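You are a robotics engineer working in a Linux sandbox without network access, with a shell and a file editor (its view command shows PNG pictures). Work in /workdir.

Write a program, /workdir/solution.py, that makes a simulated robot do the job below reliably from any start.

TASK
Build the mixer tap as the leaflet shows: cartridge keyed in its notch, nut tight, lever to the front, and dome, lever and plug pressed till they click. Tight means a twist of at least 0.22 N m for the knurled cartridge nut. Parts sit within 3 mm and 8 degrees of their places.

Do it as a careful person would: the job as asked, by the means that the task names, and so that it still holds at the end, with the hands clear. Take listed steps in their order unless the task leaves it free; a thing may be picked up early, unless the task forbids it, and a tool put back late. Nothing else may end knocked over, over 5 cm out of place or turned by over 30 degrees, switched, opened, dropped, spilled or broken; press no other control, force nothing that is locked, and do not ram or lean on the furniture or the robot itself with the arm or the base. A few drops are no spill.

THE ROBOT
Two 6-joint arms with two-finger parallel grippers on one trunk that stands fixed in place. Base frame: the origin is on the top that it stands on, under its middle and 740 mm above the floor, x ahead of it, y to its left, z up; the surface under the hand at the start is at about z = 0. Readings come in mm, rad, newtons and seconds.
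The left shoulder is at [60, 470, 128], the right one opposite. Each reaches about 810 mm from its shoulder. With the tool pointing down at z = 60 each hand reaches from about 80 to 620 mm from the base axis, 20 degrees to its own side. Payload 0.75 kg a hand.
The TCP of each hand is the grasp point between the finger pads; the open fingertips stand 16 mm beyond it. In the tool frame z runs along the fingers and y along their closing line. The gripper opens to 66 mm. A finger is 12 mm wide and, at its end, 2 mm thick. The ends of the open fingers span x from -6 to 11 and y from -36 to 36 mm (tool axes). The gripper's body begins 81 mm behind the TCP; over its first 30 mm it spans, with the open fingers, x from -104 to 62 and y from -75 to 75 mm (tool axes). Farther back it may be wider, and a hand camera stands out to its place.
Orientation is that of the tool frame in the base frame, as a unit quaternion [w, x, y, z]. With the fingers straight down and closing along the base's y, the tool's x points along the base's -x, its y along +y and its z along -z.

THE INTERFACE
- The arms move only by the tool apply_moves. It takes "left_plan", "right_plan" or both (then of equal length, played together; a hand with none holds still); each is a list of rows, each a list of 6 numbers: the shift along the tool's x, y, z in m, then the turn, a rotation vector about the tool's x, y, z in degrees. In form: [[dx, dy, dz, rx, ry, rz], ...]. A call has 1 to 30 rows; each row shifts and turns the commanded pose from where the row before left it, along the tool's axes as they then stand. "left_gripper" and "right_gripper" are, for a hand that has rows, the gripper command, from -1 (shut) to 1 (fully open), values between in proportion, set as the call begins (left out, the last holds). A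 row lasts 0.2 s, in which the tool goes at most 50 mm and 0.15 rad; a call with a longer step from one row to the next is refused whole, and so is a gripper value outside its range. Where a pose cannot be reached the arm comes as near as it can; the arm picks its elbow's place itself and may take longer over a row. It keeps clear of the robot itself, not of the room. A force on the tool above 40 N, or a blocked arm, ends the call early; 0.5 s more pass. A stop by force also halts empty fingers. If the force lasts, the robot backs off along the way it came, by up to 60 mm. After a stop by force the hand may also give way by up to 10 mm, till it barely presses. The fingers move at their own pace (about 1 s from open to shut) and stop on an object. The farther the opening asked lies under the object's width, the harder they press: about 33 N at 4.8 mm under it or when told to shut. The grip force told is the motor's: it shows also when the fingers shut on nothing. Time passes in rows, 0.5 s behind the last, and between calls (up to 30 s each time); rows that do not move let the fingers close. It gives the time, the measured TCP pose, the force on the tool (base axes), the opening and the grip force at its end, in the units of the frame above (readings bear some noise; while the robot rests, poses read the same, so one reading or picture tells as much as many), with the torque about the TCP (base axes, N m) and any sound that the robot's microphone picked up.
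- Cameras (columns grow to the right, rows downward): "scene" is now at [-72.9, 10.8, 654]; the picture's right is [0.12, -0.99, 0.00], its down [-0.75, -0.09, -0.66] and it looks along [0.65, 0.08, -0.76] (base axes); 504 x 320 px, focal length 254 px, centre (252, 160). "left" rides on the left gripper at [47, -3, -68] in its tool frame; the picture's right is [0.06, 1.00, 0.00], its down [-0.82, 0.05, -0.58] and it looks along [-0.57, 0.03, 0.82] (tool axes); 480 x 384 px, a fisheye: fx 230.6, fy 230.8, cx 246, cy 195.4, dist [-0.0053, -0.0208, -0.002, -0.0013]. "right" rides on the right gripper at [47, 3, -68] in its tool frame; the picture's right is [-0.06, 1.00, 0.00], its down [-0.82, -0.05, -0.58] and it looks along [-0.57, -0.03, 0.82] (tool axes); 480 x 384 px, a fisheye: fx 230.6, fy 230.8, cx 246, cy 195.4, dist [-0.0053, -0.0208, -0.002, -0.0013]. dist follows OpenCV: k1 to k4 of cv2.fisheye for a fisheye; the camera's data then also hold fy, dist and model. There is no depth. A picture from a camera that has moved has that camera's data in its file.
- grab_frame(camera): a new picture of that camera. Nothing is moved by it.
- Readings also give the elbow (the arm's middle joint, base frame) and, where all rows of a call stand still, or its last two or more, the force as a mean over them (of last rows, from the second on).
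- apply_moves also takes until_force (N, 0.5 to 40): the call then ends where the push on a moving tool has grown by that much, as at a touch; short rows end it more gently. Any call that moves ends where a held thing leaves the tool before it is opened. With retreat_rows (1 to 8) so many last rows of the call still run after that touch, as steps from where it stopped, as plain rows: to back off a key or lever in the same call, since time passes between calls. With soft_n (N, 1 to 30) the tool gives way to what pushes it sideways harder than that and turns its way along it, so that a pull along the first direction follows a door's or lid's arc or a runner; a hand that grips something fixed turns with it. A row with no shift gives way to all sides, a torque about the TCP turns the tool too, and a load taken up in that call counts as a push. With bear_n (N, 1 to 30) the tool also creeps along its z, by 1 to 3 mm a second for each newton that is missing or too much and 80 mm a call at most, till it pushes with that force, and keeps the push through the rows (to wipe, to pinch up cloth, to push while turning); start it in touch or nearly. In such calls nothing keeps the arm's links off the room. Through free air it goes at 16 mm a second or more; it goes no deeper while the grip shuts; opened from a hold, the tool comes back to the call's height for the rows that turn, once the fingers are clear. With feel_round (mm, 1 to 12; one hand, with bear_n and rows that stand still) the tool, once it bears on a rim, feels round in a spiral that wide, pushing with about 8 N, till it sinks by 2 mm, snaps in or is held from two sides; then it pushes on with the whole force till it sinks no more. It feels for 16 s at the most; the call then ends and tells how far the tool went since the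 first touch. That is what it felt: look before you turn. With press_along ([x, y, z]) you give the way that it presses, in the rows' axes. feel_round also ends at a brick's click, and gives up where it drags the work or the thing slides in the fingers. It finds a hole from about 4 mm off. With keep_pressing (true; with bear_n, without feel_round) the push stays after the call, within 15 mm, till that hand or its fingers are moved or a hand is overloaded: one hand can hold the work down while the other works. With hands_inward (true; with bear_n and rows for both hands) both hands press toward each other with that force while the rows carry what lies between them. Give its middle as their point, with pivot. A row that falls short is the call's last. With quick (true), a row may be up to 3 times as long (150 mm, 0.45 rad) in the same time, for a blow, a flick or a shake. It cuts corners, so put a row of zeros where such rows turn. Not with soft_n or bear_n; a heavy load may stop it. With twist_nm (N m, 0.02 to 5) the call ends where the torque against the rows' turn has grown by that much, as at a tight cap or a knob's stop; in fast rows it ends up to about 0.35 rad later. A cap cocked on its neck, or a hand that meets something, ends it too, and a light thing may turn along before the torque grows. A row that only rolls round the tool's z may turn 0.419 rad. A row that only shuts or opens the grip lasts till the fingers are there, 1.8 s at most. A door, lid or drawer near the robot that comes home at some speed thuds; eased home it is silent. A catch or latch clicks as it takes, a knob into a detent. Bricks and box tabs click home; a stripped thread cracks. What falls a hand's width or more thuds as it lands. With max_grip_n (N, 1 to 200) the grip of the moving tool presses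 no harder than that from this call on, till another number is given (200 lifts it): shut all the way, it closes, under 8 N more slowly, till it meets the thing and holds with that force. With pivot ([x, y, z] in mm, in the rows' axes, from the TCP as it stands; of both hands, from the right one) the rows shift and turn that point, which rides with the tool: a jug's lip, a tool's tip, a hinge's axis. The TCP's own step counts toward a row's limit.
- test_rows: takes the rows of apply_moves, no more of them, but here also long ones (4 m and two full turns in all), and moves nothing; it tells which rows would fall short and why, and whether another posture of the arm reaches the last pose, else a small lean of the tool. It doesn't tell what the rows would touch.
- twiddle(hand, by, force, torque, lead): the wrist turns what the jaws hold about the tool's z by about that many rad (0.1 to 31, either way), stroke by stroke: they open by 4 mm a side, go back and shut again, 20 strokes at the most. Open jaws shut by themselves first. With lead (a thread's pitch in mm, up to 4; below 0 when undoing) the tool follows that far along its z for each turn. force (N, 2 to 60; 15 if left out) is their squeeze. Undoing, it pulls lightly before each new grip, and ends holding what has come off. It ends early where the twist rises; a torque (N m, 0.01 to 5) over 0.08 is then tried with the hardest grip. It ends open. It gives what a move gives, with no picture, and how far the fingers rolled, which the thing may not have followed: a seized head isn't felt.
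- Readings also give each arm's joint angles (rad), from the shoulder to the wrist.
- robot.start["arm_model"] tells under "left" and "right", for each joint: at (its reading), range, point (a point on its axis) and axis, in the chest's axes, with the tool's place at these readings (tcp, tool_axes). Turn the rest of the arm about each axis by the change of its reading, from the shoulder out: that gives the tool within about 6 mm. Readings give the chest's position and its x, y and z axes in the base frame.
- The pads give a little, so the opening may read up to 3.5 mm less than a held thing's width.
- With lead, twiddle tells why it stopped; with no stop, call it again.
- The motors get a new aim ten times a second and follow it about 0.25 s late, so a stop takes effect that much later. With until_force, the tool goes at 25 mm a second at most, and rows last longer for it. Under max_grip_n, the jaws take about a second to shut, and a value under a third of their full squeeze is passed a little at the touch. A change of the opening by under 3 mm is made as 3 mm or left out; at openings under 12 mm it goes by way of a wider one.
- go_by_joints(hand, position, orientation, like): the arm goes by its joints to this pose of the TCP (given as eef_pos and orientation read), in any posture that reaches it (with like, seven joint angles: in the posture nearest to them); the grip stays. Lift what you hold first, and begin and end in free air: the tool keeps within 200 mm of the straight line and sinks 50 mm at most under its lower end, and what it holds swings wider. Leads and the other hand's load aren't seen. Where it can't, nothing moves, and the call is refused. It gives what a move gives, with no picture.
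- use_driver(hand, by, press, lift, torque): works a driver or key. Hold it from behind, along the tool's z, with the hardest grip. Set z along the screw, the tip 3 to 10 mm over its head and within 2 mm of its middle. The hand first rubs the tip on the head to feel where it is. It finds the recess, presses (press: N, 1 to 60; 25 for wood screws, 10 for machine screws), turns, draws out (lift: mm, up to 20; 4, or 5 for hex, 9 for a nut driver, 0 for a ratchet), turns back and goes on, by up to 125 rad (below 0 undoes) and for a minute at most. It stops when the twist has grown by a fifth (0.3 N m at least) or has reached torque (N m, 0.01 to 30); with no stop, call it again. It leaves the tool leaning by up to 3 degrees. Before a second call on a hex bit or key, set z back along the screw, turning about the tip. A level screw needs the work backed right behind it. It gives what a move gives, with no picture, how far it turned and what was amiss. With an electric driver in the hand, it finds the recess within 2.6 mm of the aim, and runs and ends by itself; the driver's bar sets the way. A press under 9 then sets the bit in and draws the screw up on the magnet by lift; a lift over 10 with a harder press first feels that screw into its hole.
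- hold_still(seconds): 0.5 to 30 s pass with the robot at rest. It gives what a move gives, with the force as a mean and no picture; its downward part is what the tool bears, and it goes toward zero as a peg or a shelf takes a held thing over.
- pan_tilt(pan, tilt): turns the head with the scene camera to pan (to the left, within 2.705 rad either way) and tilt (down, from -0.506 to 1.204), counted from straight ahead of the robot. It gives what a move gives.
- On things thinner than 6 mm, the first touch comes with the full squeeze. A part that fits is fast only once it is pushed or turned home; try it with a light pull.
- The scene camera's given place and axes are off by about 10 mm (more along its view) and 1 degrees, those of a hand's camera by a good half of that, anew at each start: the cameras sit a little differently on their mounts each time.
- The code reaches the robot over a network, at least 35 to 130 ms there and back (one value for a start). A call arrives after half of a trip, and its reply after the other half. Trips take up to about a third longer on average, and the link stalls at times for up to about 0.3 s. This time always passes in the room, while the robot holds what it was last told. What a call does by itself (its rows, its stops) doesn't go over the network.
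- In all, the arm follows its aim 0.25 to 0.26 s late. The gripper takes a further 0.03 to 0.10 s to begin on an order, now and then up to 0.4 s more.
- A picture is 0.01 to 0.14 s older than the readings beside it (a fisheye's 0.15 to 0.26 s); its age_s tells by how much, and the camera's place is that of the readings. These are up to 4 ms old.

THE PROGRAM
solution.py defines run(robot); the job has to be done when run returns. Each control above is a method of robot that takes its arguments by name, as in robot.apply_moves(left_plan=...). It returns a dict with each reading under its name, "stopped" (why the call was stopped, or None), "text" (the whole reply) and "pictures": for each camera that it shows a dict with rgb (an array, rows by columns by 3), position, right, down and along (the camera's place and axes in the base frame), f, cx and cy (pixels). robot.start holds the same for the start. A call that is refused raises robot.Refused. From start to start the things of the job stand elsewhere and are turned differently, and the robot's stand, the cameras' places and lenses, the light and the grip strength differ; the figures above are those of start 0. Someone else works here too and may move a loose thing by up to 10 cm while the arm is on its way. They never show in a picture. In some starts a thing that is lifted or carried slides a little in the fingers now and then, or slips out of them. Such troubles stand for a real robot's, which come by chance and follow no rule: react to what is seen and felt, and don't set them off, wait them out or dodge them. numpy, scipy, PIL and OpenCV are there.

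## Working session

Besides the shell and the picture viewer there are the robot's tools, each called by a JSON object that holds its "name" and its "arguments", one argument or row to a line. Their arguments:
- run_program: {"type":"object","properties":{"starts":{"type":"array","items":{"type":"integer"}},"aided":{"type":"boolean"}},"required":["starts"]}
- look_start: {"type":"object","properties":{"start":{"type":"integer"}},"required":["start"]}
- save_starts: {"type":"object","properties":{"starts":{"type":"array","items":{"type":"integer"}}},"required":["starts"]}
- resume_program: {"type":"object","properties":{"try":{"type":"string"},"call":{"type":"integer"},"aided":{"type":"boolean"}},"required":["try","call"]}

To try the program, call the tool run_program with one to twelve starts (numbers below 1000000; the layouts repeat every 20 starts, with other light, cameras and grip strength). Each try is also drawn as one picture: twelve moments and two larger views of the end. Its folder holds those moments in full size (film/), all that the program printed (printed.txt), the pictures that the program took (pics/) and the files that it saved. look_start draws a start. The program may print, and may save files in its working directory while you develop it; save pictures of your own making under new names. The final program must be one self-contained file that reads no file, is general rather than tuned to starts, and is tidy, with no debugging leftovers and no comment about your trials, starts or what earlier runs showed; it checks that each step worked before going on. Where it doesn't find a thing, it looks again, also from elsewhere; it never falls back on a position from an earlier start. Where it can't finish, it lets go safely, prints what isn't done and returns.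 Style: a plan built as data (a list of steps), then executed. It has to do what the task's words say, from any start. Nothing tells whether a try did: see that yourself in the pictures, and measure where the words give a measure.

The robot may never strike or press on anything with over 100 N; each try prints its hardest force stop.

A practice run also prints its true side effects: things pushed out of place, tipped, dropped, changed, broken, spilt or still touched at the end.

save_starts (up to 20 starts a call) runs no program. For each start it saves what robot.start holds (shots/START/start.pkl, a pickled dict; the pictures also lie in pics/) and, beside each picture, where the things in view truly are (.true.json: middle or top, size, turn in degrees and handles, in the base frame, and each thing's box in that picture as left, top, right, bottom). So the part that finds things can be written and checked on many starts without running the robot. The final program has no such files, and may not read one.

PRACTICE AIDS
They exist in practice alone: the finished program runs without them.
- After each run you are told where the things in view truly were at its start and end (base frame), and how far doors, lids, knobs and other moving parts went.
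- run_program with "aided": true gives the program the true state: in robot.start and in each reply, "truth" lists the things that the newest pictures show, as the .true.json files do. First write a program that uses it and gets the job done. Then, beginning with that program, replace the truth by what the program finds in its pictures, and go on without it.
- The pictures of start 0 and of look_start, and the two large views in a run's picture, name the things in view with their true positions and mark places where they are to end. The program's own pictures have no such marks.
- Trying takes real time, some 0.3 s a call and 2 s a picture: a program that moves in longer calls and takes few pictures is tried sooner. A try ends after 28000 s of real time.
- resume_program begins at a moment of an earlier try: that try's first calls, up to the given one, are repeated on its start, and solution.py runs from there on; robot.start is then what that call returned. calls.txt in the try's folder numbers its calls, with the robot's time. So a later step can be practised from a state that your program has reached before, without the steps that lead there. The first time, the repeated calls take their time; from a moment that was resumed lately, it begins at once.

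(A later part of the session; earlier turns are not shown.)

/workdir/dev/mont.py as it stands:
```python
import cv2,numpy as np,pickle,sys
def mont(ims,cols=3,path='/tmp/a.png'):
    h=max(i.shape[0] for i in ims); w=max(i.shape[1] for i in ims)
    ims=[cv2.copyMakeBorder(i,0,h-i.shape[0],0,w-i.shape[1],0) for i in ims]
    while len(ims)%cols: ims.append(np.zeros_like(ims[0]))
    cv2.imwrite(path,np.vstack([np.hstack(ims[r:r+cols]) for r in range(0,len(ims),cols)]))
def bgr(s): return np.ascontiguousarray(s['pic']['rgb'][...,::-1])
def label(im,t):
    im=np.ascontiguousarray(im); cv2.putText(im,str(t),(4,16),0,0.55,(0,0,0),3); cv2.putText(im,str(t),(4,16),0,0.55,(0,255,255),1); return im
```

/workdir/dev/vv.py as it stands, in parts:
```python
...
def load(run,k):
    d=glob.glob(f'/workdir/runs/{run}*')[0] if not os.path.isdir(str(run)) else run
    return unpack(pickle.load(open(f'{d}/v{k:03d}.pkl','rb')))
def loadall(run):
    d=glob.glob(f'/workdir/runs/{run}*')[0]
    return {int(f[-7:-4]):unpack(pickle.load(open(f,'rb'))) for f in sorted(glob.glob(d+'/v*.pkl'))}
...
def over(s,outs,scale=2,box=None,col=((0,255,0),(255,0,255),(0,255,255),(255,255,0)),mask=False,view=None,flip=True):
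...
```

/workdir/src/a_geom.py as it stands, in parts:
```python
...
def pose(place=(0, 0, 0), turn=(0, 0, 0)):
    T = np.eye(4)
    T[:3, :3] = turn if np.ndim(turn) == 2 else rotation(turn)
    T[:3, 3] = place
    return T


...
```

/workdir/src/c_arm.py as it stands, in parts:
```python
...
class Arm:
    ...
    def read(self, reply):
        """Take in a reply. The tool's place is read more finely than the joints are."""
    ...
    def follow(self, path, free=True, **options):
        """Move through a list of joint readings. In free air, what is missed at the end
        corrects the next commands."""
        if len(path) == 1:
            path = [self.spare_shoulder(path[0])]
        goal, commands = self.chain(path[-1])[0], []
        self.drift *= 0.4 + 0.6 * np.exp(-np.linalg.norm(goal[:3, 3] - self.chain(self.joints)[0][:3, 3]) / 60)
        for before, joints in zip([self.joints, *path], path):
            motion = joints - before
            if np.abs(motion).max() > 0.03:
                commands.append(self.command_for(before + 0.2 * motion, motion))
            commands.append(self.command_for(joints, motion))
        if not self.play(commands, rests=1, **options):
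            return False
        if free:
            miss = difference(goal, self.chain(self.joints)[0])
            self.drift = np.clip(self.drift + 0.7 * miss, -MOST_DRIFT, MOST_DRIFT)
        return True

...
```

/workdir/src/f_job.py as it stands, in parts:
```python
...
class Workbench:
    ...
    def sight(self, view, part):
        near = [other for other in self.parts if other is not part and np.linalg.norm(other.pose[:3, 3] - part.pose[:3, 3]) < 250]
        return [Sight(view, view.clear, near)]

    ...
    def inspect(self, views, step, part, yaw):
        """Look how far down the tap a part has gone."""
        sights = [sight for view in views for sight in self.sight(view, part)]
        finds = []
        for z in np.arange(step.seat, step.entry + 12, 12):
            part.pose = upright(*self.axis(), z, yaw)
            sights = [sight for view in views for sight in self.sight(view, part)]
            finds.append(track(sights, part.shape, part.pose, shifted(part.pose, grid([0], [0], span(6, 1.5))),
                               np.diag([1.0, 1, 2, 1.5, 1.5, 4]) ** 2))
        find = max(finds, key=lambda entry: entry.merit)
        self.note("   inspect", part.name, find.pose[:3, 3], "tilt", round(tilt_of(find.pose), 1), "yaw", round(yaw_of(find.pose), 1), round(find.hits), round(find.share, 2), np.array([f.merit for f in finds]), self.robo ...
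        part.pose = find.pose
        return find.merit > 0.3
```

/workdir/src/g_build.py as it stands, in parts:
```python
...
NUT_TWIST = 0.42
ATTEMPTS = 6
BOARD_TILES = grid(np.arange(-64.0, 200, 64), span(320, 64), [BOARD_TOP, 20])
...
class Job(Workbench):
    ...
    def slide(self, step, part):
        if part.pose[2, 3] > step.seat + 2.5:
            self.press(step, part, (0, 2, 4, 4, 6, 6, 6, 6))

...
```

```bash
        arm = min(self.arms, key=lambda arm: self.strain(arm, around(arm, 150)) - 0.05 * self.outward(arm, self.axis()))
        arm.set_grip(62)
        self.travel(arm, around(arm, step.entry + 10))
        self.find_axis(self.look(arm, "screw"))
        for stroke in range(9):
            z = max(part.pose[2, 3] - stroke, step.seat)
            arm.go(around(arm, z + 5))
            roll(-2.8)
            arm.go(hand_pose((*self.axis(), z + 19), yaw_of(arm.tool()) + 180, 0), within=1.2)
            arm.set_grip(0, max_grip_n=20)
            loose = all(roll(angle, twist_nm=0.3) for angle in (-1.4, 0, 1.4, 2.7))
            self.note("   stroke", stroke, loose, arm.joints[5], arm.width, arm.force, arm.reply[arm.side + "_torque"], arm.tool()[:3, 3], self.robot.true("nut", part.pose))  #dev
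            tight = False
            for _ in range(0 if loose else 10):
                roll(arm.command[5] + 0.02)
                self.note("   tighten", arm.command[5] - arm.joints[5], arm.joints[5], arm.reply[arm.side + "_torque"])  #dev
                tight = abs(arm.reply[arm.side + "_torque"][2]) > NUT_TWIST
                if tight:
                    break
            arm.set_grip(62, max_grip_n=200)
            if tight:
                break
        self.let_go(arm, 35)
        self.check_place(arm, step, part)
        if not tight:
            raise Trouble("the nut does not come tight")

    def fit(self, steps):
        """Carry out the first of these steps."""
        step = steps[0]
        for attempt in range(ATTEMPTS):
            try:
                if attempt:
                    self.clear_hands(step)
                    self.survey(steps)
                part = self.next_part(step)
                if not self.on_tap(step, part):
                    self.put_on(step, part)
                getattr(self, step.finish)(step, part)
                if abs(part.pose[2, 3] - step.seat) > 2.5 or tilt_of(part.pose) > 6:
                    raise Trouble(f"the {step.name} does not sit in its place")
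                part.pose, part.fitted = upright(*self.axis(), step.seat, yaw_of(part.pose)), True
                self.guide = part if step.name in ("cartridge", "lever") else self.guide
                return
            except (Trouble, self.robot.Refused) as trouble:
                print(f"{step.name}: {trouble}")
                self.note("TROUBLE", step.name, trouble)  #dev
        raise Trouble(f"the {step.name} could not be fitted")

    # -- pointing the spout

    def swivel(self):
        """Swing the spout round with the fingers astride its tube."""
        spout = next(part for part in self.parts if part.name == "spout")
        hand = hand_points(52)

        def astride(yaw, lean):
            return upright(*self.axis(), spout.pose[2, 3], yaw) @ hand_pose((122, 0, 62), 180, lean)

        def reach(arm, lean, yaw):
            solids = self.solids(spout)
            for end in np.r_[np.arange(yaw, SPOUT_YAW - 2, 5 if yaw < SPOUT_YAW else -5), SPOUT_YAW]:
                joints = arm.solve(astride(end, lean))
                if joints is None or joints[4] < 0.55 or arm.solve(raised(astride(end, lean), 55)) is None \
                        or clearance(carry(astride(end, lean), hand), solids) < 8:
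                    break
                yaw = end
            return yaw

        for _ in range(5):
            yaw = yaw_of(spout.pose) % 360
            options = [(abs(reach(arm, lean, yaw) - SPOUT_YAW) + 0.2 * abs(lean - 15) + 0.1 * self.strain(arm, astride(yaw, lean)), arm, lean)
                       for arm, lean in product(self.arms, (5, 10, 15, 20, 25))]
            _, arm, lean = min(options, key=lambda option: option[0])
            end = reach(arm, lean, yaw)
            self.note("swivel", arm.side, lean, yaw, end)  #dev
            arm.set_grip(52)
            self.travel(arm, raised(astride(yaw, lean), 55))
            self.check_turn(arm, spout)
            yaw = yaw_of(spout.pose) % 360
            arm.go(astride(yaw, lean))
            arm.set_grip(30)
            path = [arm.solve(astride(turn, lean), arm.joints[5]) for turn in np.linspace(yaw, end, int(abs(end - yaw) / 4) + 2)[1:]]
            arm.follow([joints for joints in path if joints is not None], free=False)
            arm.go(astride(end, lean), free=False)
            arm.set_grip(23)
            self.note("   swept", arm.force, arm.width, difference(arm.tool(), astride(end, lean)))  #dev
            arm.set_grip(50)
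            spout.pose = upright(*spout.pose[:3, 3], end)
            arm.go(raised(arm.tool(), 50))
            self.check_turn(arm, spout)
            if abs(wrap(yaw_of(spout.pose) - SPOUT_YAW)) < 3:
                return
        raise Trouble("the spout does not point to the right")

    def check_turn(self, arm, part):
        """Look which way a fitted spout or lever points."""
        turns = part.pose @ np.array([upright(0, 0, 0, yaw) for yaw in span(16, 1)])
        find = track(self.sight(self.look(arm, "turn " + part.name), part), part.shape, part.pose, turns,
                     np.diag([0.7, 0.7, 0.7, 0.5, 0.5, 4]) ** 2)
        self.note("   turn", part.name, round(yaw_of(find.pose), 1), round(find.hits), round(find.share, 2), round(find.merit, 2), self.robot.true(part.name, find.pose))  #dev
        part.pose = upright(*part.pose[:3, 3], yaw_of(find.pose))


def run(robot):
    robot = Spy(robot)  #dev
    job, steps = Job(robot), list(PLAN)
    try:
        job.survey(steps, job.calibrate())
        while steps:
            save(job, f"step{len(PLAN) - len(steps)}")  #dev
            job.fit(steps)
            steps.pop(0)
        save(job, "swivel")  #dev
        job.swivel()
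    except (Trouble, robot.Refused) as trouble:
        print(f"Stopped: {trouble}. Not done:", ", ".join([step.name for step in steps] + ["pointing the spout"]))
    job.clear_hands((steps or PLAN)[0])
EOF
python - <<'EOF'
p='/workdir/src/b_view.py';s=open(p).read()
s=s.replace('''    def balance(self, points):''','''    def balance(self, points, clear):''').replace("places = places[pick(self.clear, places) > 0.99]","places = places[pick(clear, places) > 0.99]")
s=s.replace("self.blurred, self.white = {}, np.ones(3)","self.blurred, self.white, self.registered = {}, self.rgb.mean((0, 1)) + 4, False")
open(p,'w').write(s)
p='/workdir/src/a_geom.py';s=open(p).read()
s=s.replace("from collections import namedtuple\n","from collections import namedtuple\nfrom itertools import product\n")
open(p,'w').write(s)
p='/workdir/dev/harness.py';s=open(p).read()
s=s.replace('''    def keep(s,tag,**what):
        s.k+=1
        pickle.dump(dict(tag=tag,pic=s.picture,truth=s.truth,n=s.n,**what),open(f'v{s.k:03d}.pkl','wb'))
        return s.k
''','''    def keep(s,tag,view=None,**what):
        s.k+=1
        small=dict(camera=view.camera,clear=np.packbits(view.clear>0.5),white=view.white,registered=view.registered)
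        pickle.dump(dict(tag=tag,pic=s.picture,truth=s.truth,n=s.n,small=small,y0=s.y0,**what),open(f'v{s.k:03d}.pkl','wb'))
        return s.k
    def true(s,name,T):
        from core import carry,yaw_of,wrap
        if not s.truth or s.y0 is None: return ''
        ts=[t for t in s.truth if NAMES.get(t['name'])==name]
        if not ts: return 'TRUE unseen'
        def miss(t): return carry(T,{'spout':(71,0,42.5),'lever':(37,0,19),'cartridge':(2,0,34.5)}.get(name,(0,0,t['size'][2]/2)))-np.array(t['centre'])+[275,s.y0,0]
        t=min(ts,key=lambda t:np.linalg.norm(miss(t)))
        return f"| ERR {miss(t).round(1)} tilt {t['tilt']}"+(f" dyaw {wrap(yaw_of(T)-t['yaw']+(0 if name=='spout' else 90)):.0f}" if name in('spout','lever','cartridge') else '')
''')
s=s.replace("class Spy:","NAMES={'black base ring':'black ring','white slide ring':'white ring','swivel spout':'spout','blue tap cartridge':'cartridge','knurled cartridge nut':'nut','chrome dome':'dome','tap lever':'lever','red lever plug':'plug'}\nclass Spy:")
s=s.replace("g=open('replies.txt','a'))","g=open('replies.txt','a'))\n        s.y0=([t['centre'][1] for t in s.truth or [] if t['name']=='tap body']+[None])[0]")
s=s.replace("pickle.dump((job,r.n),","pickle.dump((job,r.n,r.y0),").replace("job,n=pickle.load(open(path,'rb'));job.robot=Spy(robot,n)","job,n,y0=pickle.load(open(path,'rb'));job.robot=Spy(robot,n);job.robot.y0=y0")
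open(p,'w').write(s)
p='/workdir/dev/vv.py';s=open(p).read()
s=s.replace("def load(run,k):","""def unpack(s):
    if 'small' in s:
        v=s['view']=View(s['pic']);m=s['small'];v.camera,v.white,v.registered=m['camera'],m['white'],m['registered']
        v.clear=np.unpackbits(m['clear']).reshape(v.clear.shape).astype(np.float32)
    return s
def load(run,k):""").replace("return pickle.load(open(f'{d}/v{k:03d}.pkl','rb'))","return unpack(pickle.load(open(f'{d}/v{k:03d}.pkl','rb')))").replace("int(f[-7:-4]):pickle.load(open(f,'rb'))","int(f[-7:-4]):unpack(pickle.load(open(f,'rb')))")
open(p,'w').write(s)
EOF
cat > dev/build.sh <<'EOF'
#!/bin/bash
cd /workdir
(echo "from harness import Spy, save"; cat src/[a-z]_*.py) > dev/core.py
python -m pyflakes dev/core.py 2>/dev/null; python -c "import sys;sys.path.insert(0,'dev');import core"
EOF
bash dev/build.sh; cat > solution.py <<'EOF'
import sys; sys.path.insert(0,'/workdir/dev')
from core import run
EOF
df -h /workdir | tail -1; du -sh runs
```

```text
/dev/vda        252G  3.4G   78G   5% /
1.6G	runs
```

{"name": "run_program", "arguments": {
  "starts": [0],
  "aided": true
}}

```text
start 0: the program ran to its end; ended at 694 s after 392 calls; force stops 0; side effects: none; picture: runs/030_start0/film.png
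truly, at the start (base frame, mm): black base ring middle [245.0, 145.0, 26.0], turned -90.0 degrees; white slide ring middle [245.0, 240.0, 23.0], turned -90.0 degrees; white slide ring middle [330.0, 200.0, 23.0], turned -90.0 degrees; swivel spout middle [420.0, 187.0, 60.0], turned 90.0 degrees; blue tap cartridge middle [244.0, -116.0, 47.0], turned -55.0 degrees; knurled cartridge nut middle [245.0, -210.0, 22.0], turned -90.0 degrees; chrome dome middle [330.0, -125.0, 35.0], turned -90.0 degrees; tap lever middle [420.0, -93.0, 37.0], turned 0.0 degrees; red lever plug middle [341.0, -234.0, 19.0], turned -95.0 degrees; tap body middle [275.0, 10.0, 68.0], turned -90.0 degrees; tap parts board middle [330.0, 10.0, 28.0], turned -90.0 degrees; mixer tap leaflet middle [619.0, -17.0, 133.0], turned -78.0 degrees; folded blue t-shirt middle [391.0, -447.0, 29.0], turned -89.0 degrees; blue work t-shirt middle [378.0, 479.0, 54.0], its own corners (two of the hem, then the upper outer ends) [[467.0, 449.0, 2.0], [418.0, 468.0, 1.0], [481.0, 540.0, 16.0], [451.0, 522.0, 5.0]], the middle of its top edge [349.0, 484.0, 98.0], 10% lying open; folded blue t-shirt middle [397.0, -443.0, 9.0], turned -91.0 degrees
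truly, at the end (base frame, mm): black base ring middle [275.0, 10.0, 30.0], turned -94.0 degrees; white slide ring middle [245.0, 240.0, 23.0], turned -90.0 degrees; white slide ring middle [275.0, 10.0, 39.0], turned -123.0 degrees; swivel spout middle [387.0, 209.0, 33.0], turned 62.0 degrees; blue tap cartridge middle [244.0, -116.0, 47.0], turned -55.0 degrees; knurled cartridge nut middle [245.0, -210.0, 22.0], turned -90.0 degrees; chrome dome middle [330.0, -125.0, 35.0], turned -90.0 degrees; tap lever middle [420.0, -93.0, 37.0], turned 0.0 degrees; red lever plug middle [341.0, -234.0, 19.0], turned -95.0 degrees; blue work t-shirt middle [378.0, 479.0, 54.0], its own corners (two of the hem, then the upper outer ends) [[467.0, 449.0, 2.0], [418.0, 468.0, 1.0], [481.0, 540.0, 16.0], [451.0, 522.0, 5.0]], the middle of its top edge [349.0, 484.0, 98.0], 10% lying open; folded blue t-shirt middle [391.0, -447.0, 29.0], turned -89.0 degrees; folded blue t-shirt middle [397.0, -443.0, 9.0], turned -91.0 degrees; tap body middle [275.0, 10.0, 68.0], turned -90.0 degrees; tap parts board middle [330.0, 10.0, 28.0], turned -90.0 degrees
black ring: the black ring does not sit in its place
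spout: the left arm was stopped on its way
spout: the spout does not sit in its place
spout: the spout is nowhere to be seen
spout: the spout is nowhere to be seen
spout: the spout does not sit in its place
spout: the spout does not sit in its place
Stopped: the spout could not be fitted. Not done: spout, white ring, cartridge, nut, dome, lever, plug, pointing the spout
```

```bash
cd /workdir/runs/030_start0; grep -v "look.*survey\|route" log.txt | cut -c1-190 | head -120
```

```text
[1 0s] look 1 start (127, 0.85) [ 0.7  23.05  1.11  0.17  0.61  1.9 ]
[3 2s] look 2 start (149, 0.9) [ 6.41 20.89 -1.22 -2.19 -0.71  3.01]
[32 42s] found nut [ -29.86 -219.51   12.75] yaw 0 tilt 0.8 0.77
[32 42s] found white ring [ 54.52 189.72  20.87] yaw 0 tilt 0.7 0.75
[32 42s] found white ring [-30.15 229.77  20.73] yaw 0 tilt 1.3 0.74
[32 42s] found cartridge [ -29.58 -124.93   13.2 ] yaw -144 tilt 0.8 0.71
[32 42s] found black ring [-29.91 134.99  19.93] yaw 0 tilt 1.5 0.68
[32 42s] found plug [  65.84 -243.66   12.76] yaw 0 tilt 0.8 0.67
[32 42s] found dome [  54.7  -134.92   12.75] yaw 6 tilt 0.2 0.67
[32 42s] found lever [145.43 -64.38  20.43] yaw -90 tilt 6.5 0.64
[32 42s] found spout [145.03 103.81  21.47] yaw 90 tilt 2.4 0.62
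[32 42s] CHECKPOINT step0 call 32
[32 42s] plan black ring left cost 0 room 24 end -5 hand yaw -61 lean 15
[38 62s] look 13 spot black ring (66, 0.79) [ 0.89 -0.27  0.16  0.    0.07  0.11]
[38 62s]    spot [-29.51 135.34  19.43] [ 0.4   0.35 -0.5   0.11  0.58  0.29] 59 0.53 0.52 | ERR [ 0.4  0.3 -0.6] tilt 0
[40 64s] look 14 spot black ring (62, 0.77) [0.26 0.18 0.09 0.03 0.06 0.02]
[40 64s]    spot [-29.6  135.41  20.3 ] [-0.08  0.07  0.87  0.02  0.6   0.38] 65 0.59 0.57 | ERR [0.4 0.3 0.3] tilt 0
[43 66s] look 15 spot black ring (58, 0.74) [-0.13  0.27  0.05  0.02  0.04  0.01]
[43 66s]    spot [-28.86 135.17  20.14] [ 0.74 -0.24 -0.16 -0.54  0.29  0.19] 54 0.52 0.5 | ERR [1.2 0.2 0.1] tilt 0
[43 66s]    at [ 0.43  0.41 -0.47 -0.7   0.1   0.49]
[44 68s]    shut 54.4 33.2 [ 0.6   0.25  0.41 -0.57  0.36  0.18]
[45 68s] look 16 hold black ring (59, 0.81) [0.08 0.13 0.07 0.02 0.04 0.01]
[45 68s]    hold 54.4 [-0.87  0.21  1.03  0.55 -1.65 -0.24] 47 0.49 0.47 tilt 1.6 | ERR [ 1.9 -0.4 -0.6] tilt 0
[47 69s] look 17 hold black ring (49, 0.67) [ 0.01 -0.02  0.01  0.03  0.04  0.  ]
[47 69s]    hold 54.4 [ 0.26 -0.12 -0.77  0.25  0.97 -0.12] 52 0.54 0.53 tilt 0.8 | ERR [0.8 0.6 0.4] tilt 1
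[49 70s] look 18 hold black ring (55, 0.79) [ 0.02 -0.01 -0.05 -0.02  0.03 -0.01]
[49 70s]    hold 54.4 [ 0.45 -0.19 -0.49 -0.84 -0.25  0.3 ] 58 0.6 0.58 tilt 1.1 | ERR [0.5 1.2 0.7] tilt 1
[51 74s] look 19 hold black ring (89, 0.76) [ 0.15 -0.04 -0.1   0.11 -0.07  0.09]
[51 74s]    hold 54.4 [ 0.08  0.13  0.04  0.62 -0.1  -0.25] 60 0.62 0.6 tilt 0.4 | ERR [ 1.1  0.1 -0.2] tilt 1
[51 74s]    axis body [ 0.26 -0.66 24.9 ] 55 0.59
[54 76s] look 20 hold black ring (83, 0.73) [-0.22 -0.14  0.12 -0.01  0.04  0.02]
[54 76s]    hold 54.4 [-0.19 -0.02  0.24 -0.22 -0.2   0.07] 62 0.63 0.62 tilt 0.2 | ERR [0.9 0.2 0.1] tilt 1
[54 76s]    axis body [ 0.28  0.52 24.01] 51 0.54
[58 80s]     over [ -0.27   0.42 127.17] tilt 0.5 yaw -4.5 F [-0.73  4.61 -3.5 ] w 54.4
[59 82s]     down 120 [  0.09  -0.65 121.65] tilt 0.1 yaw -4.6 F [ 1.55 -3.42  0.5 ] w 54.4
[60 83s]     down 114 [  0.97  -0.1  115.16] tilt 0.2 yaw -4.7 F [ 0.18 -1.1   1.8 ] w 54.4
[61 83s] look 21 hold black ring (80, 0.75) [-0.05 -0.18  0.    0.02  0.02  0.04]
[61 83s]    hold 54.4 [ 0.08  0.1  -0.18 -0.19  0.86  0.06] 44 0.57 0.55 tilt 0.9 | ERR [0.3 0.4 0.3] tilt 1
[62 84s]     down 100 [  0.55  -0.8  101.27] tilt 0.1 yaw -4.5 F [ 0.18 -1.5   3.1 ] w 54.4
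[63 86s]     down 70 [ 0.33 -0.76 69.86] tilt 0.1 yaw -4.6 F [ 0.18 -1.    2.8 ] w 54.4
[64 87s]     down 48 [ 0.45 -0.5  46.92] tilt 0.0 yaw -4.5 F [ 1.18 -1.22  2.5 ] w 54.4
[67 91s] look 22 check black ring (88, 0.74) [-0.1  -0.1   0.    0.01  0.03  0.01]
[67 91s]    inspect black ring [ 0.09 -0.39 21.09] tilt 1.6 yaw -4.0 32 0.55 [0.53 0.42 0.32 0.25 0.2  0.3  0.22 0.22 0.2  0.15] | ERR [-0.1 -0.4 -2.9] tilt 0
[67 91s] TROUBLE black ring the black ring does not sit in its place
[100 135s] found nut [ -29.73 -219.84   12.72] yaw 0 tilt 0.4 0.77
[100 135s] found white ring [-29.94 229.88  20.83] yaw 0 tilt 0.8 0.75
[100 135s] found white ring [ 54.65 189.96  20.89] yaw 0 tilt 0.4 0.73
[100 135s] found cartridge [ -29.59 -125.17   12.78] yaw -143 tilt 0.9 0.71
[100 135s] found dome [  54.72 -134.92   12.66] yaw 1 tilt 0.2 0.7
[100 135s] found spout [145.21 104.07  20.94] yaw 90 tilt 2.7 0.63
[100 135s] found plug [  65.73 -243.97   12.67] yaw 0 tilt 1.4 0.63
[100 135s] found lever [145.29 -64.12  19.94] yaw -89 tilt 6.3 0.59
[100 135s]    inspect black ring [-0.08  0.16 24.17] tilt 1.1 yaw -0.2 300 0.71 [0.7  0.7  0.37 0.25 0.28 0.24 0.18 0.17 0.13 0.12] | ERR [-0.1  0.   0.2] tilt 0
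[100 135s] CHECKPOINT step1 call 100
[100 135s] plan white ring left cost 0 room 23 end -25 hand yaw -40 lean 15
[106 158s] look 33 spot white ring (60, 0.85) [-0.08 -0.03 -0.08  0.04 -0.05 -0.06]
[106 158s]    spot [ 54.88 190.27  20.2 ] [ 0.23  0.31 -0.7   0.51  0.43 -0.12] 70 0.66 0.65 | ERR [-0.1  0.3  0.2] tilt 0
[108 160s] look 34 spot white ring (25, 0.62) [ 0.07 -0.17 -0.08 -0.07  0.01  0.01]
[108 160s]    spot [ 55.06 190.87  20.35] [ 0.19  0.6   0.16  0.08 -0.11 -0.11] 70 0.66 0.64 | ERR [0.1 0.9 0.4] tilt 0
[111 162s] look 35 spot white ring (30, 0.95) [ 0.02 -0.06 -0.04  0.01  0.01 -0.  ]
[111 162s]    spot [ 54.87 190.23  20.66] [-0.19 -0.64  0.31 -0.62 -0.17  0.31] 71 0.67 0.65 | ERR [-0.1  0.2  0.7] tilt 0
[111 162s]    at [ 0.15 -0.28 -0.48 -0.5  -0.37  0.67]
[112 164s]    shut 56.1 32.8 [-0.17 -0.7  -0.39 -0.64 -0.25  0.75]
[113 164s] look 36 hold white ring (26, 0.91) [ 0.01 -0.06 -0.07 -0.01  0.   -0.  ]
[113 164s]    hold 56.1 [-0.11  1.2  -0.2  -0.31  0.02  0.1 ] 65 0.66 0.64 tilt 0.1 | ERR [-0.3  0.   0.8] tilt 0
[115 165s] look 37 hold white ring (29, 0.91) [-0.   -0.04 -0.04  0.    0.01 -0.  ]
[115 165s]    hold 56.1 [-0.23  0.04  0.37 -0.17 -0.31  0.08] 64 0.65 0.63 tilt 0.3 | ERR [-0.1 -0.4  0.4] tilt 0
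[117 167s] look 38 hold white ring (28, 0.6) [-0.02 -0.05 -0.22  0.02 -0.01 -0.02]
[117 167s]    hold 56.1 [-0.19  0.03  0.39  0.05 -0.31 -0.03] 62 0.64 0.62 tilt 0.2 | ERR [ 0.6  0.1 -0.1] tilt 1
[119 171s] look 39 hold white ring (93, 0.78) [-0.2   0.01  0.32  0.09  0.06  0.1 ]
[119 171s]    hold 54.7 [ 0.28  0.25 -0.88  0.7   0.35 -0.34] 61 0.63 0.61 tilt 1.1 | ERR [0.2 0.5 0.9] tilt 1
[119 171s]    axis body [ 0.37 -0.45 24.43] 70 0.68
[122 174s] look 40 hold white ring (83, 0.73) [-0.01 -0.14  0.02  0.02 -0.01  0.03]
[122 174s]    hold 54.7 [-0.41 -0.    0.78 -0.23 -0.56  0.11] 57 0.58 0.57 tilt 0.1 | ERR [-0.   0.2  0.8] tilt 1
[122 174s]    axis body [ 0.04 -0.14 23.97] 62 0.63
[123 175s]     over [ -0.38   0.12 126.32] tilt 0.2 yaw -24.4 F [ 1.84 -4.03  1.7 ] w 54.7
[124 176s]     down 120 [  0.34   0.9  120.66] tilt 0.2 yaw -24.6 F [-0.19  0.8   1.6 ] w 54.7
[125 177s]     down 114 [  0.23   0.69 117.05] tilt 0.2 yaw -24.5 F [ 1.16 -2.82  2.8 ] w 54.7
[126 178s]     again 114 [ -0.01   0.82 115.14] tilt 0.2 yaw -24.5 F [-0.31 -0.4   3.3 ] w 54.7
[127 178s] look 41 hold white ring (88, 0.79) [-0.04 -0.17  0.03  0.04  0.01  0.01]
[127 178s]    hold 54.7 [ 0.57  0.14 -0.58  0.41  1.04 -0.17] 41 0.62 0.5 tilt 1.1 | ERR [-0.1  0.2  1.6] tilt 1
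[128 179s]     down 100 [ -0.44   0.95 100.38] tilt 0.2 yaw -24.4 F [ 0.39 -0.91  2.4 ] w 54.7
[129 181s]     down 70 [-0.1   0.53 70.84] tilt 0.2 yaw -24.5 F [-0.51 -0.59  2.1 ] w 54.7
[130 182s]     down 50 [ 0.06  0.27 50.98] tilt 0.2 yaw -24.5 F [ 0.5  -0.11  2.5 ] w 54.7
[133 185s] look 42 check white ring (84, 0.7) [-0.06 -0.09 -0.09  0.02  0.04  0.03]
[133 185s]    inspect white ring [-0.26  0.95 39.5 ] tilt 1.6 yaw -24.4 48 0.81 [0.62 0.6  0.54 0.18 0.18 0.13 0.15 0.17 0.16] | ERR [-0.3  1.   3.5] tilt 0
[135 188s] look 43 press white ring (106, 0.8) [-0.01  0.07 -0.05  0.01 -0.04 -0.03]
[135 188s]    axis body [ 0.34 -0.31 24.64] 89 0.63
[139 194s]    press 0 [-1.32  0.16 43.33] [ 2.4  -6.64  0.34] 47.6
[140 195s]    press 2 [-0.12 -0.1  43.84] [-0.05  0.53 -0.7 ] 47.6
[141 196s]    press 4 [-0.44  0.45 41.35] [-2.68  5.44 -0.11] 47.6
[142 198s]    press 4 [-0.18  0.5  41.67] [ 1.74 -3.88 -1.48] 47.6
[143 199s]    press 6 [-0.45  0.55 41.93] [-0.09  0.09 -1.97] 47.6
[144 201s]    press 6 [ 0.38  0.63 42.21] [ 0.72 -1.36 -1.16] 47.6
[145 202s]    press 6 [ 0.3   0.6  42.38] [ 2.63 -5.26  0.13] 47.6
[146 203s]    press 6 [-0.06  0.63 42.48] [ 1.83 -3.14 -0.36] 47.6
[150 208s] look 44 check white ring (100, 0.81) [ 0.08 -0.06 -0.13 -0.04 -0.01 -0.  ]
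[150 208s]    inspect white ring [-0.22  1.   38.5 ] tilt 1.2 yaw -24.6 43 0.89 [0.74 0.69 0.62 0.25 0.22 0.16 0.19 0.19 0.14] | ERR [-0.2  1.1  2.5] tilt 0
[150 208s] CHECKPOINT step2 call 150
[150 208s] plan spout left cost 4 room 11 end 135 hand yaw -90 lean 15
[154 214s] look 45 spot spout (89, 0.8) [-0.19  0.63 -0.01 -0.02 -0.05 -0.03]
[154 214s]    spot [145.   104.88  21.72] [-0.22  0.81  0.78  0.35  0.43  0.01] 71 0.57 0.55 | ERR [0.1 0.5 1.4] tilt 3 dyaw 0
[156 216s] look 46 spot spout (69, 0.78) [-0.12  0.34 -0.1  -0.06 -0.05  0.04]
[156 216s]    spot [145.01 105.38  22.01] [ 0.01  0.5   0.29  0.47 -0.3  -0.05] 72 0.58 0.56 | ERR [-0.1  0.7  2.2] tilt 3 dyaw -0
[162 222s] look 47 spot spout (28, 0.67) [-0.26 -0.08 -0.07  0.03  0.02  0.  ]
[162 222s]    spot [144.72 105.17  22.58] [-0.28 -0.21  0.57 -0.26  0.11 -0.53] 56 0.63 0.61 | ERR [0.4 0.7 2.5] tilt 3 dyaw -1
[162 222s]    at [ 0.2  -0.52  0.83 -0.43 -0.06 -0.5 ]
[163 223s]    shut 55.4 32.7 [ 0.58 -0.21  0.29 -0.64 -0.03 -0.21]
[164 223s] look 48 hold spout (31, 0.79) [-0.17  0.07 -0.07 -0.03  0.    0.05]
[164 223s]    hold 55.4 [ 0.15 -0.38  0.09  0.05  0.08  0.27] 52 0.62 0.6 tilt 2.0 | ERR [0.2 0.8 1.4] tilt 2 dyaw -1
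[166 225s] look 49 hold spout (37, 0.87) [-0.09  0.01 -0.02 -0.02  0.01 -0.01]
[166 225s]    hold 55.4 [-0.01 -0.04  0.    0.04  0.02 -0.02] 50 0.6 0.58 tilt 0.2 | ERR [-0.   0.5  1.8] tilt 0 dyaw -1
[168 226s] look 50 hold spout (34, 0.79) [-0.06  0.08 -0.05  0.01  0.   -0.  ]
[168 226s]    hold 55.4 [-0.92  0.79  1.06 -0.73 -0.26 -0.12] 38 0.46 0.44 tilt 0.4 | ERR [0.3 0.3 0.5] tilt 0 dyaw -1
[170 227s] look 51 hold spout (38, 0.77) [-0.01  0.15 -0.08 -0.   -0.02 -0.03]
[170 227s]    hold 55.4 [-0.54  0.27  0.44 -0.27 -0.22  0.01] 38 0.45 0.44 tilt 0.1 | ERR [ 0.1 -0.2 -0.9] tilt 1 dyaw -0
[172 229s] look 52 hold spout (41, 0.75) [-0.01  0.12 -0.05  0.01 -0.03 -0.  ]
[172 229s]    hold 55.4 [ 1.21 -0.88  0.07  0.84  1.25  0.03] 44 0.53 0.51 tilt 2.1 | ERR [ 0.1 -0.3  1.2] tilt 1 dyaw -1
[173 232s]    >> apply_moves {} stopped in row 12 (left hand): the held thing left the tool; the commanded pose is now the measured one | stopped in row 12 (left hand): the held thing left t
[173 232s] TROUBLE spout the left arm was stopped on its way
```

```bash
cd /workdir/runs/030_start0; grep -v "look.*survey" log.txt | cut -c1-190 | sed -n '140,175p'; grep -A3 "^#173" replies.txt | cut -c1-1500; cd ../../dev; python - <<'EOF'
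from vv import *
S=loadall('030')
ks=[k for k in S if 51<=k<=60][:8]
mont([label(over(S[k],[],1),k) for k in ks],4)
print([t for t in S[58]['truth'] if 'spout' in t['name']])
EOF
```

```text
[163 223s]    shut 55.4 32.7 [ 0.58 -0.21  0.29 -0.64 -0.03 -0.21]
[164 223s] look 48 hold spout (31, 0.79) [-0.17  0.07 -0.07 -0.03  0.    0.05]
[164 223s]    hold 55.4 [ 0.15 -0.38  0.09  0.05  0.08  0.27] 52 0.62 0.6 tilt 2.0 | ERR [0.2 0.8 1.4] tilt 2 dyaw -1
[166 225s] look 49 hold spout (37, 0.87) [-0.09  0.01 -0.02 -0.02  0.01 -0.01]
[166 225s]    hold 55.4 [-0.01 -0.04  0.    0.04  0.02 -0.02] 50 0.6 0.58 tilt 0.2 | ERR [-0.   0.5  1.8] tilt 0 dyaw -1
[168 226s] look 50 hold spout (34, 0.79) [-0.06  0.08 -0.05  0.01  0.   -0.  ]
[168 226s]    hold 55.4 [-0.92  0.79  1.06 -0.73 -0.26 -0.12] 38 0.46 0.44 tilt 0.4 | ERR [0.3 0.3 0.5] tilt 0 dyaw -1
[170 227s] look 51 hold spout (38, 0.77) [-0.01  0.15 -0.08 -0.   -0.02 -0.03]
[170 227s]    hold 55.4 [-0.54  0.27  0.44 -0.27 -0.22  0.01] 38 0.45 0.44 tilt 0.1 | ERR [ 0.1 -0.2 -0.9] tilt 1 dyaw -0
[172 229s] look 52 hold spout (41, 0.75) [-0.01  0.12 -0.05  0.01 -0.03 -0.  ]
[172 229s]    hold 55.4 [ 1.21 -0.88  0.07  0.84  1.25  0.03] 44 0.53 0.51 tilt 2.1 | ERR [ 0.1 -0.3  1.2] tilt 1 dyaw -1
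[172 229s] route left [  0.1   -0.46 172.45] room 18 top 172
[173 232s]    >> apply_moves {} stopped in row 12 (left hand): the held thing left the tool; the commanded pose is now the measured one | stopped in row 12 (left hand): the held thing left t
[173 232s] TROUBLE spout the left arm was stopped on its way
[177 237s] route left [-40. 330. 260.] room 42 top 260
[179 242s] route right [ -40. -330.  260.] room 164 top 262
[183 246s] route left [-10. 190. 220.] room 86 top 262
[186 249s] route left [ 70.  90. 250.] room 35 top 250
[188 253s] route left [-20.  70. 210.] room 34 top 249
[191 256s] route left [-40. 330. 260.] room 80 top 260
[193 261s] route right [ -10. -190.  220.] room 133 top 261
[196 264s] route right [ 110. -190.  200.] room 116 top 222
[199 268s] route right [  80. -230.  200.] room 101 top 200
[201 271s] route right [ 70. -90. 200.] room 59 top 200
[203 273s] route right [-20. -70. 210.] room 68 top 210
[205 275s] found nut [ -30.04 -219.79   12.61] yaw 0 tilt 0.3 0.78
[205 275s] found white ring [-29.89 229.96  20.42] yaw 0 tilt 0.2 0.77
[205 275s] found dome [  54.98 -135.25   12.5 ] yaw 0 tilt 0.4 0.69
[205 275s] found cartridge [ -29.64 -125.54   12.79] yaw -142 tilt 1.1 0.69
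[205 275s] found plug [  65.75 -243.88   12.67] yaw 0 tilt 0.2 0.63
[205 275s] found lever [145.5  -64.79  20.44] yaw -90 tilt 6.1 0.58
[205 275s]    inspect spout [ 0.1  -0.26 37.81] tilt 1.0 yaw 133.7 223 0.32 [0.28 0.28 0.15 0.12 0.12 0.11 0.12 0.15] | ERR [-161.3 -147.3   46.1] tilt 90 dyaw 72
[205 275s]    inspect spout [-0.11  0.04 38.26] tilt 0.8 yaw 147.5 215 0.32 [0.28 0.26 0.14 0.12 0.11 0.11 0.12 0.14] | ERR [-171.5 -160.7   48.4] tilt 90 dyaw 86
[205 275s]    inspect spout [ 0.26  0.26 35.4 ] tilt 0.8 yaw 162.7 232 0.35 [0.32 0.27 0.14 0.12 0.12 0.11 0.11 0.17] | ERR [-180.1 -178.    44.2] tilt 90 dyaw 101
[205 275s] TROUBLE spout the spout does not sit in its place
[207 296s] route right [ -40. -330.  260.] room 119 top 260
#173 apply_moves {'left_plan': [[0.0007, -0.0009, 0.001, 0.43, 0.558, 0.1131], [-0.0031, -0.0, -0.0129, -0.0109, 0.0001, -0.0222], [-0.0008, 0.0, -0.0032, -0.0008, -0.0027, -0.0048], [-0.0031, -0.0, -0.0129, -0.0101, -0.0002, -0.0231], [-0.0008, 0.0, -0.0032, -0.0006, -0.0027, -0.0052], [-0.003, -0.0, -0.0129, -0.0092, -0.0005, -0.0241], [-0.0008, 0.0, -0.0032, -0.0004, -0.0028, -0.0055], [-0.003, -0.0001, -0.0129, -0.0082, -0.0009, -0.025], [-0.0008, 0.0, -0.0032, -0.0001, -0.003, -0.0059], [-0.003, -0.0001, -0.0129, -0.0071, -0.0012, -0.0261], [-0.0081, -0.0086, 0.0036, -0.546, 0.5677, -3.0642], [-0.0075, -0.0093, 0.0033, -0.6071, 0.4819, -3.0392], [-0.0068, -0.0099, 0.003, -0.6572, 0.3896, -3.015], [-0.0085, -0.0132, 0.0021, -0.9957, 0.2814, -4.0144], [-0.0072, -0.0141, 0.0015, -1.0233, 0.0937, -3.989], [-0.0059, -0.0148, 0.001, -1.0206, -0.096, -3.9657], [-0.0045, -0.0154, 0.0005, -0.988, -0.2831, -3.9444], [-0.003, -0.0158, -0.0, -0.9259, -0.4631, -3.9252], [-0.0015, -0.0161, -0.0005, -0.8358, -0.6317, -3.908], [-0.0, -0.0162, -0.001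, -0.7197, -0.7849, -3.8928], [0.0015, -0.0162, -0.0015, -0.58, -0.919, -3.8796], [0.003, -0.0161, -0.002, -0.4198, -1.0306, -3.8685], [0.0, 0.0, 0.0, 0.0, 0.0, 0.0]]} 
 time_s: 232.1
left_eef_pos: [410.8, 106.7, 173.4]
left_orientation: [0.079, 0.692, 0.714, -0.078]
[{'name': 'swivel spout', 'centre': [387.0, 209.0, 33.0], 'size': [198.0, 56.0, 85.0], 'yaw': 62.0, 'tilt': 90, 'foot_top_z': [-5.0, 72.0]}]
```

View /tmp/a.png

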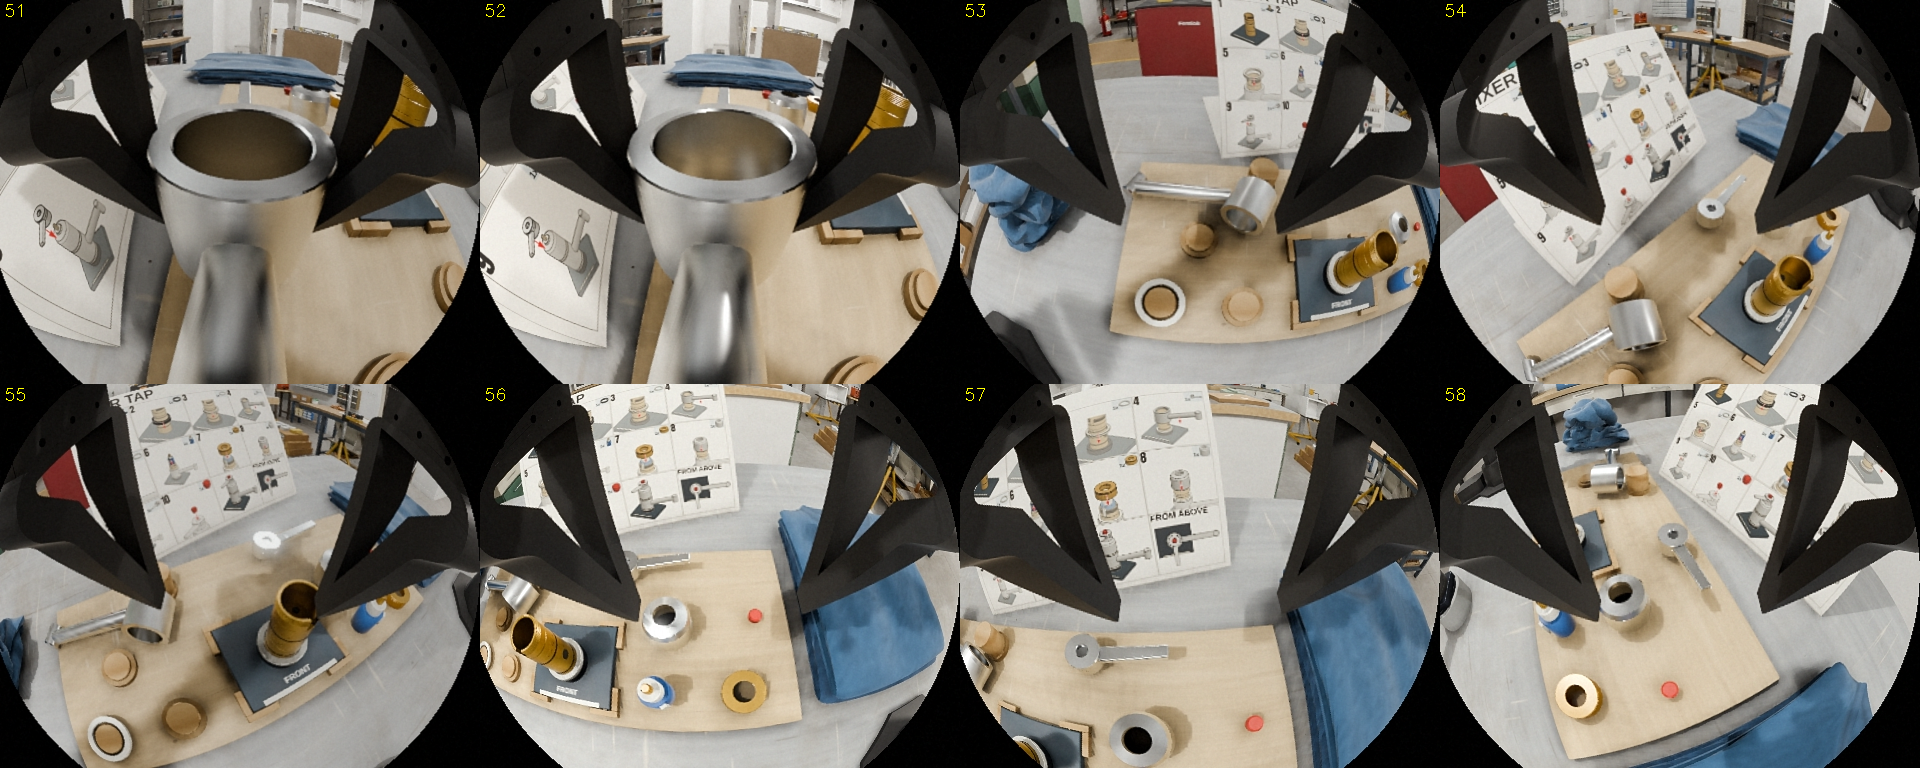

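```bash
cd /workdir && python - <<'EOF'
p='src/c_arm.py';s=open(p).read()
s=s.replace("if np.abs(motion).max() > 0.03:","if np.abs(motion).max() > (0.15 if commands else 0.03):")
open(p,'w').write(s)
p='src/f_job.py';s=open(p).read()
a=s.index("        sights = [sight for view in views for sight in self.sight(view, part)]\n        finds = []")
s=s[:a]+s[a:].replace("        sights = [sight for view in views for sight in self.sight(view, part)]\n        finds = []","        finds = []",1)
s=s.replace("np.diag([1.0, 1, 2, 1.5, 1.5, 4]) ** 2","np.diag([0.6, 0.6, 1.5, 1.5, 1.5, 4]) ** 2")
s=s.replace("return find.merit > 0.3\n","return find.merit > 0.36 and find.pose[2, 3] > step.seat - 4\n")
open(p,'w').write(s)
p='src/g_build.py';s=open(p).read()
s=s.replace("if part.pose[2, 3] > step.seat + 2.5:\n            self.press","if part.pose[2, 3] > step.seat + 5:\n            self.press")
s=s.replace("if abs(part.pose[2, 3] - step.seat) > 2.5 or","if part.pose[2, 3] - step.seat > (5 if step.finish == \"slide\" else 2) or")
s=s.replace("ATTEMPTS = 6","ATTEMPTS = 3")
open(p,'w').write(s)
EOF
bash dev/build.sh; ls -la --time-style=full-iso runs/030_start0 | sed -n '4,12p'; python -c "
import pickle;s=pickle.load(open('shots/0/start.pkl','rb'));print(s['arm_model']['left']['range'])"
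```

```text
-rw-r--r--  1 agent agent    9136 1970-01-01 00:00:00.000000000 +0000 calls.txt
-rw-r--r--  1 agent agent  955725 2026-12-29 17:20:55.018903604 +0000 ck_step0.pkl
-rw-r--r--  1 agent agent  955573 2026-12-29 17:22:24.543311438 +0000 ck_step1.pkl
-rw-r--r--  1 agent agent  955282 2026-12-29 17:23:34.158693394 +0000 ck_step2.pkl
drwxr-xr-x  2 agent agent    4096 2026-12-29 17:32:39.274713317 +0000 film
-rw-r--r--  1 agent agent 1703303 1970-01-01 00:00:00.000000000 +0000 film.png
-rw-r--r--  1 agent agent   30657 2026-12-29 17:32:22.554712706 +0000 log.txt
drwxr-xr-x  2 agent agent   12288 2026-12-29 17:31:51.717258801 +0000 pics
-rw-r--r--  1 agent agent     426 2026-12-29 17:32:09.034712212 +0000 printed.txt
[[-3.05433, 3.05433], [-1.81514, 1.22173], [0.0, 0.0], [0.03491, 3.10669], [-3.05433, 3.05433], [-1.8326, 2.19911], [-3.05433, 3.05433]]
```

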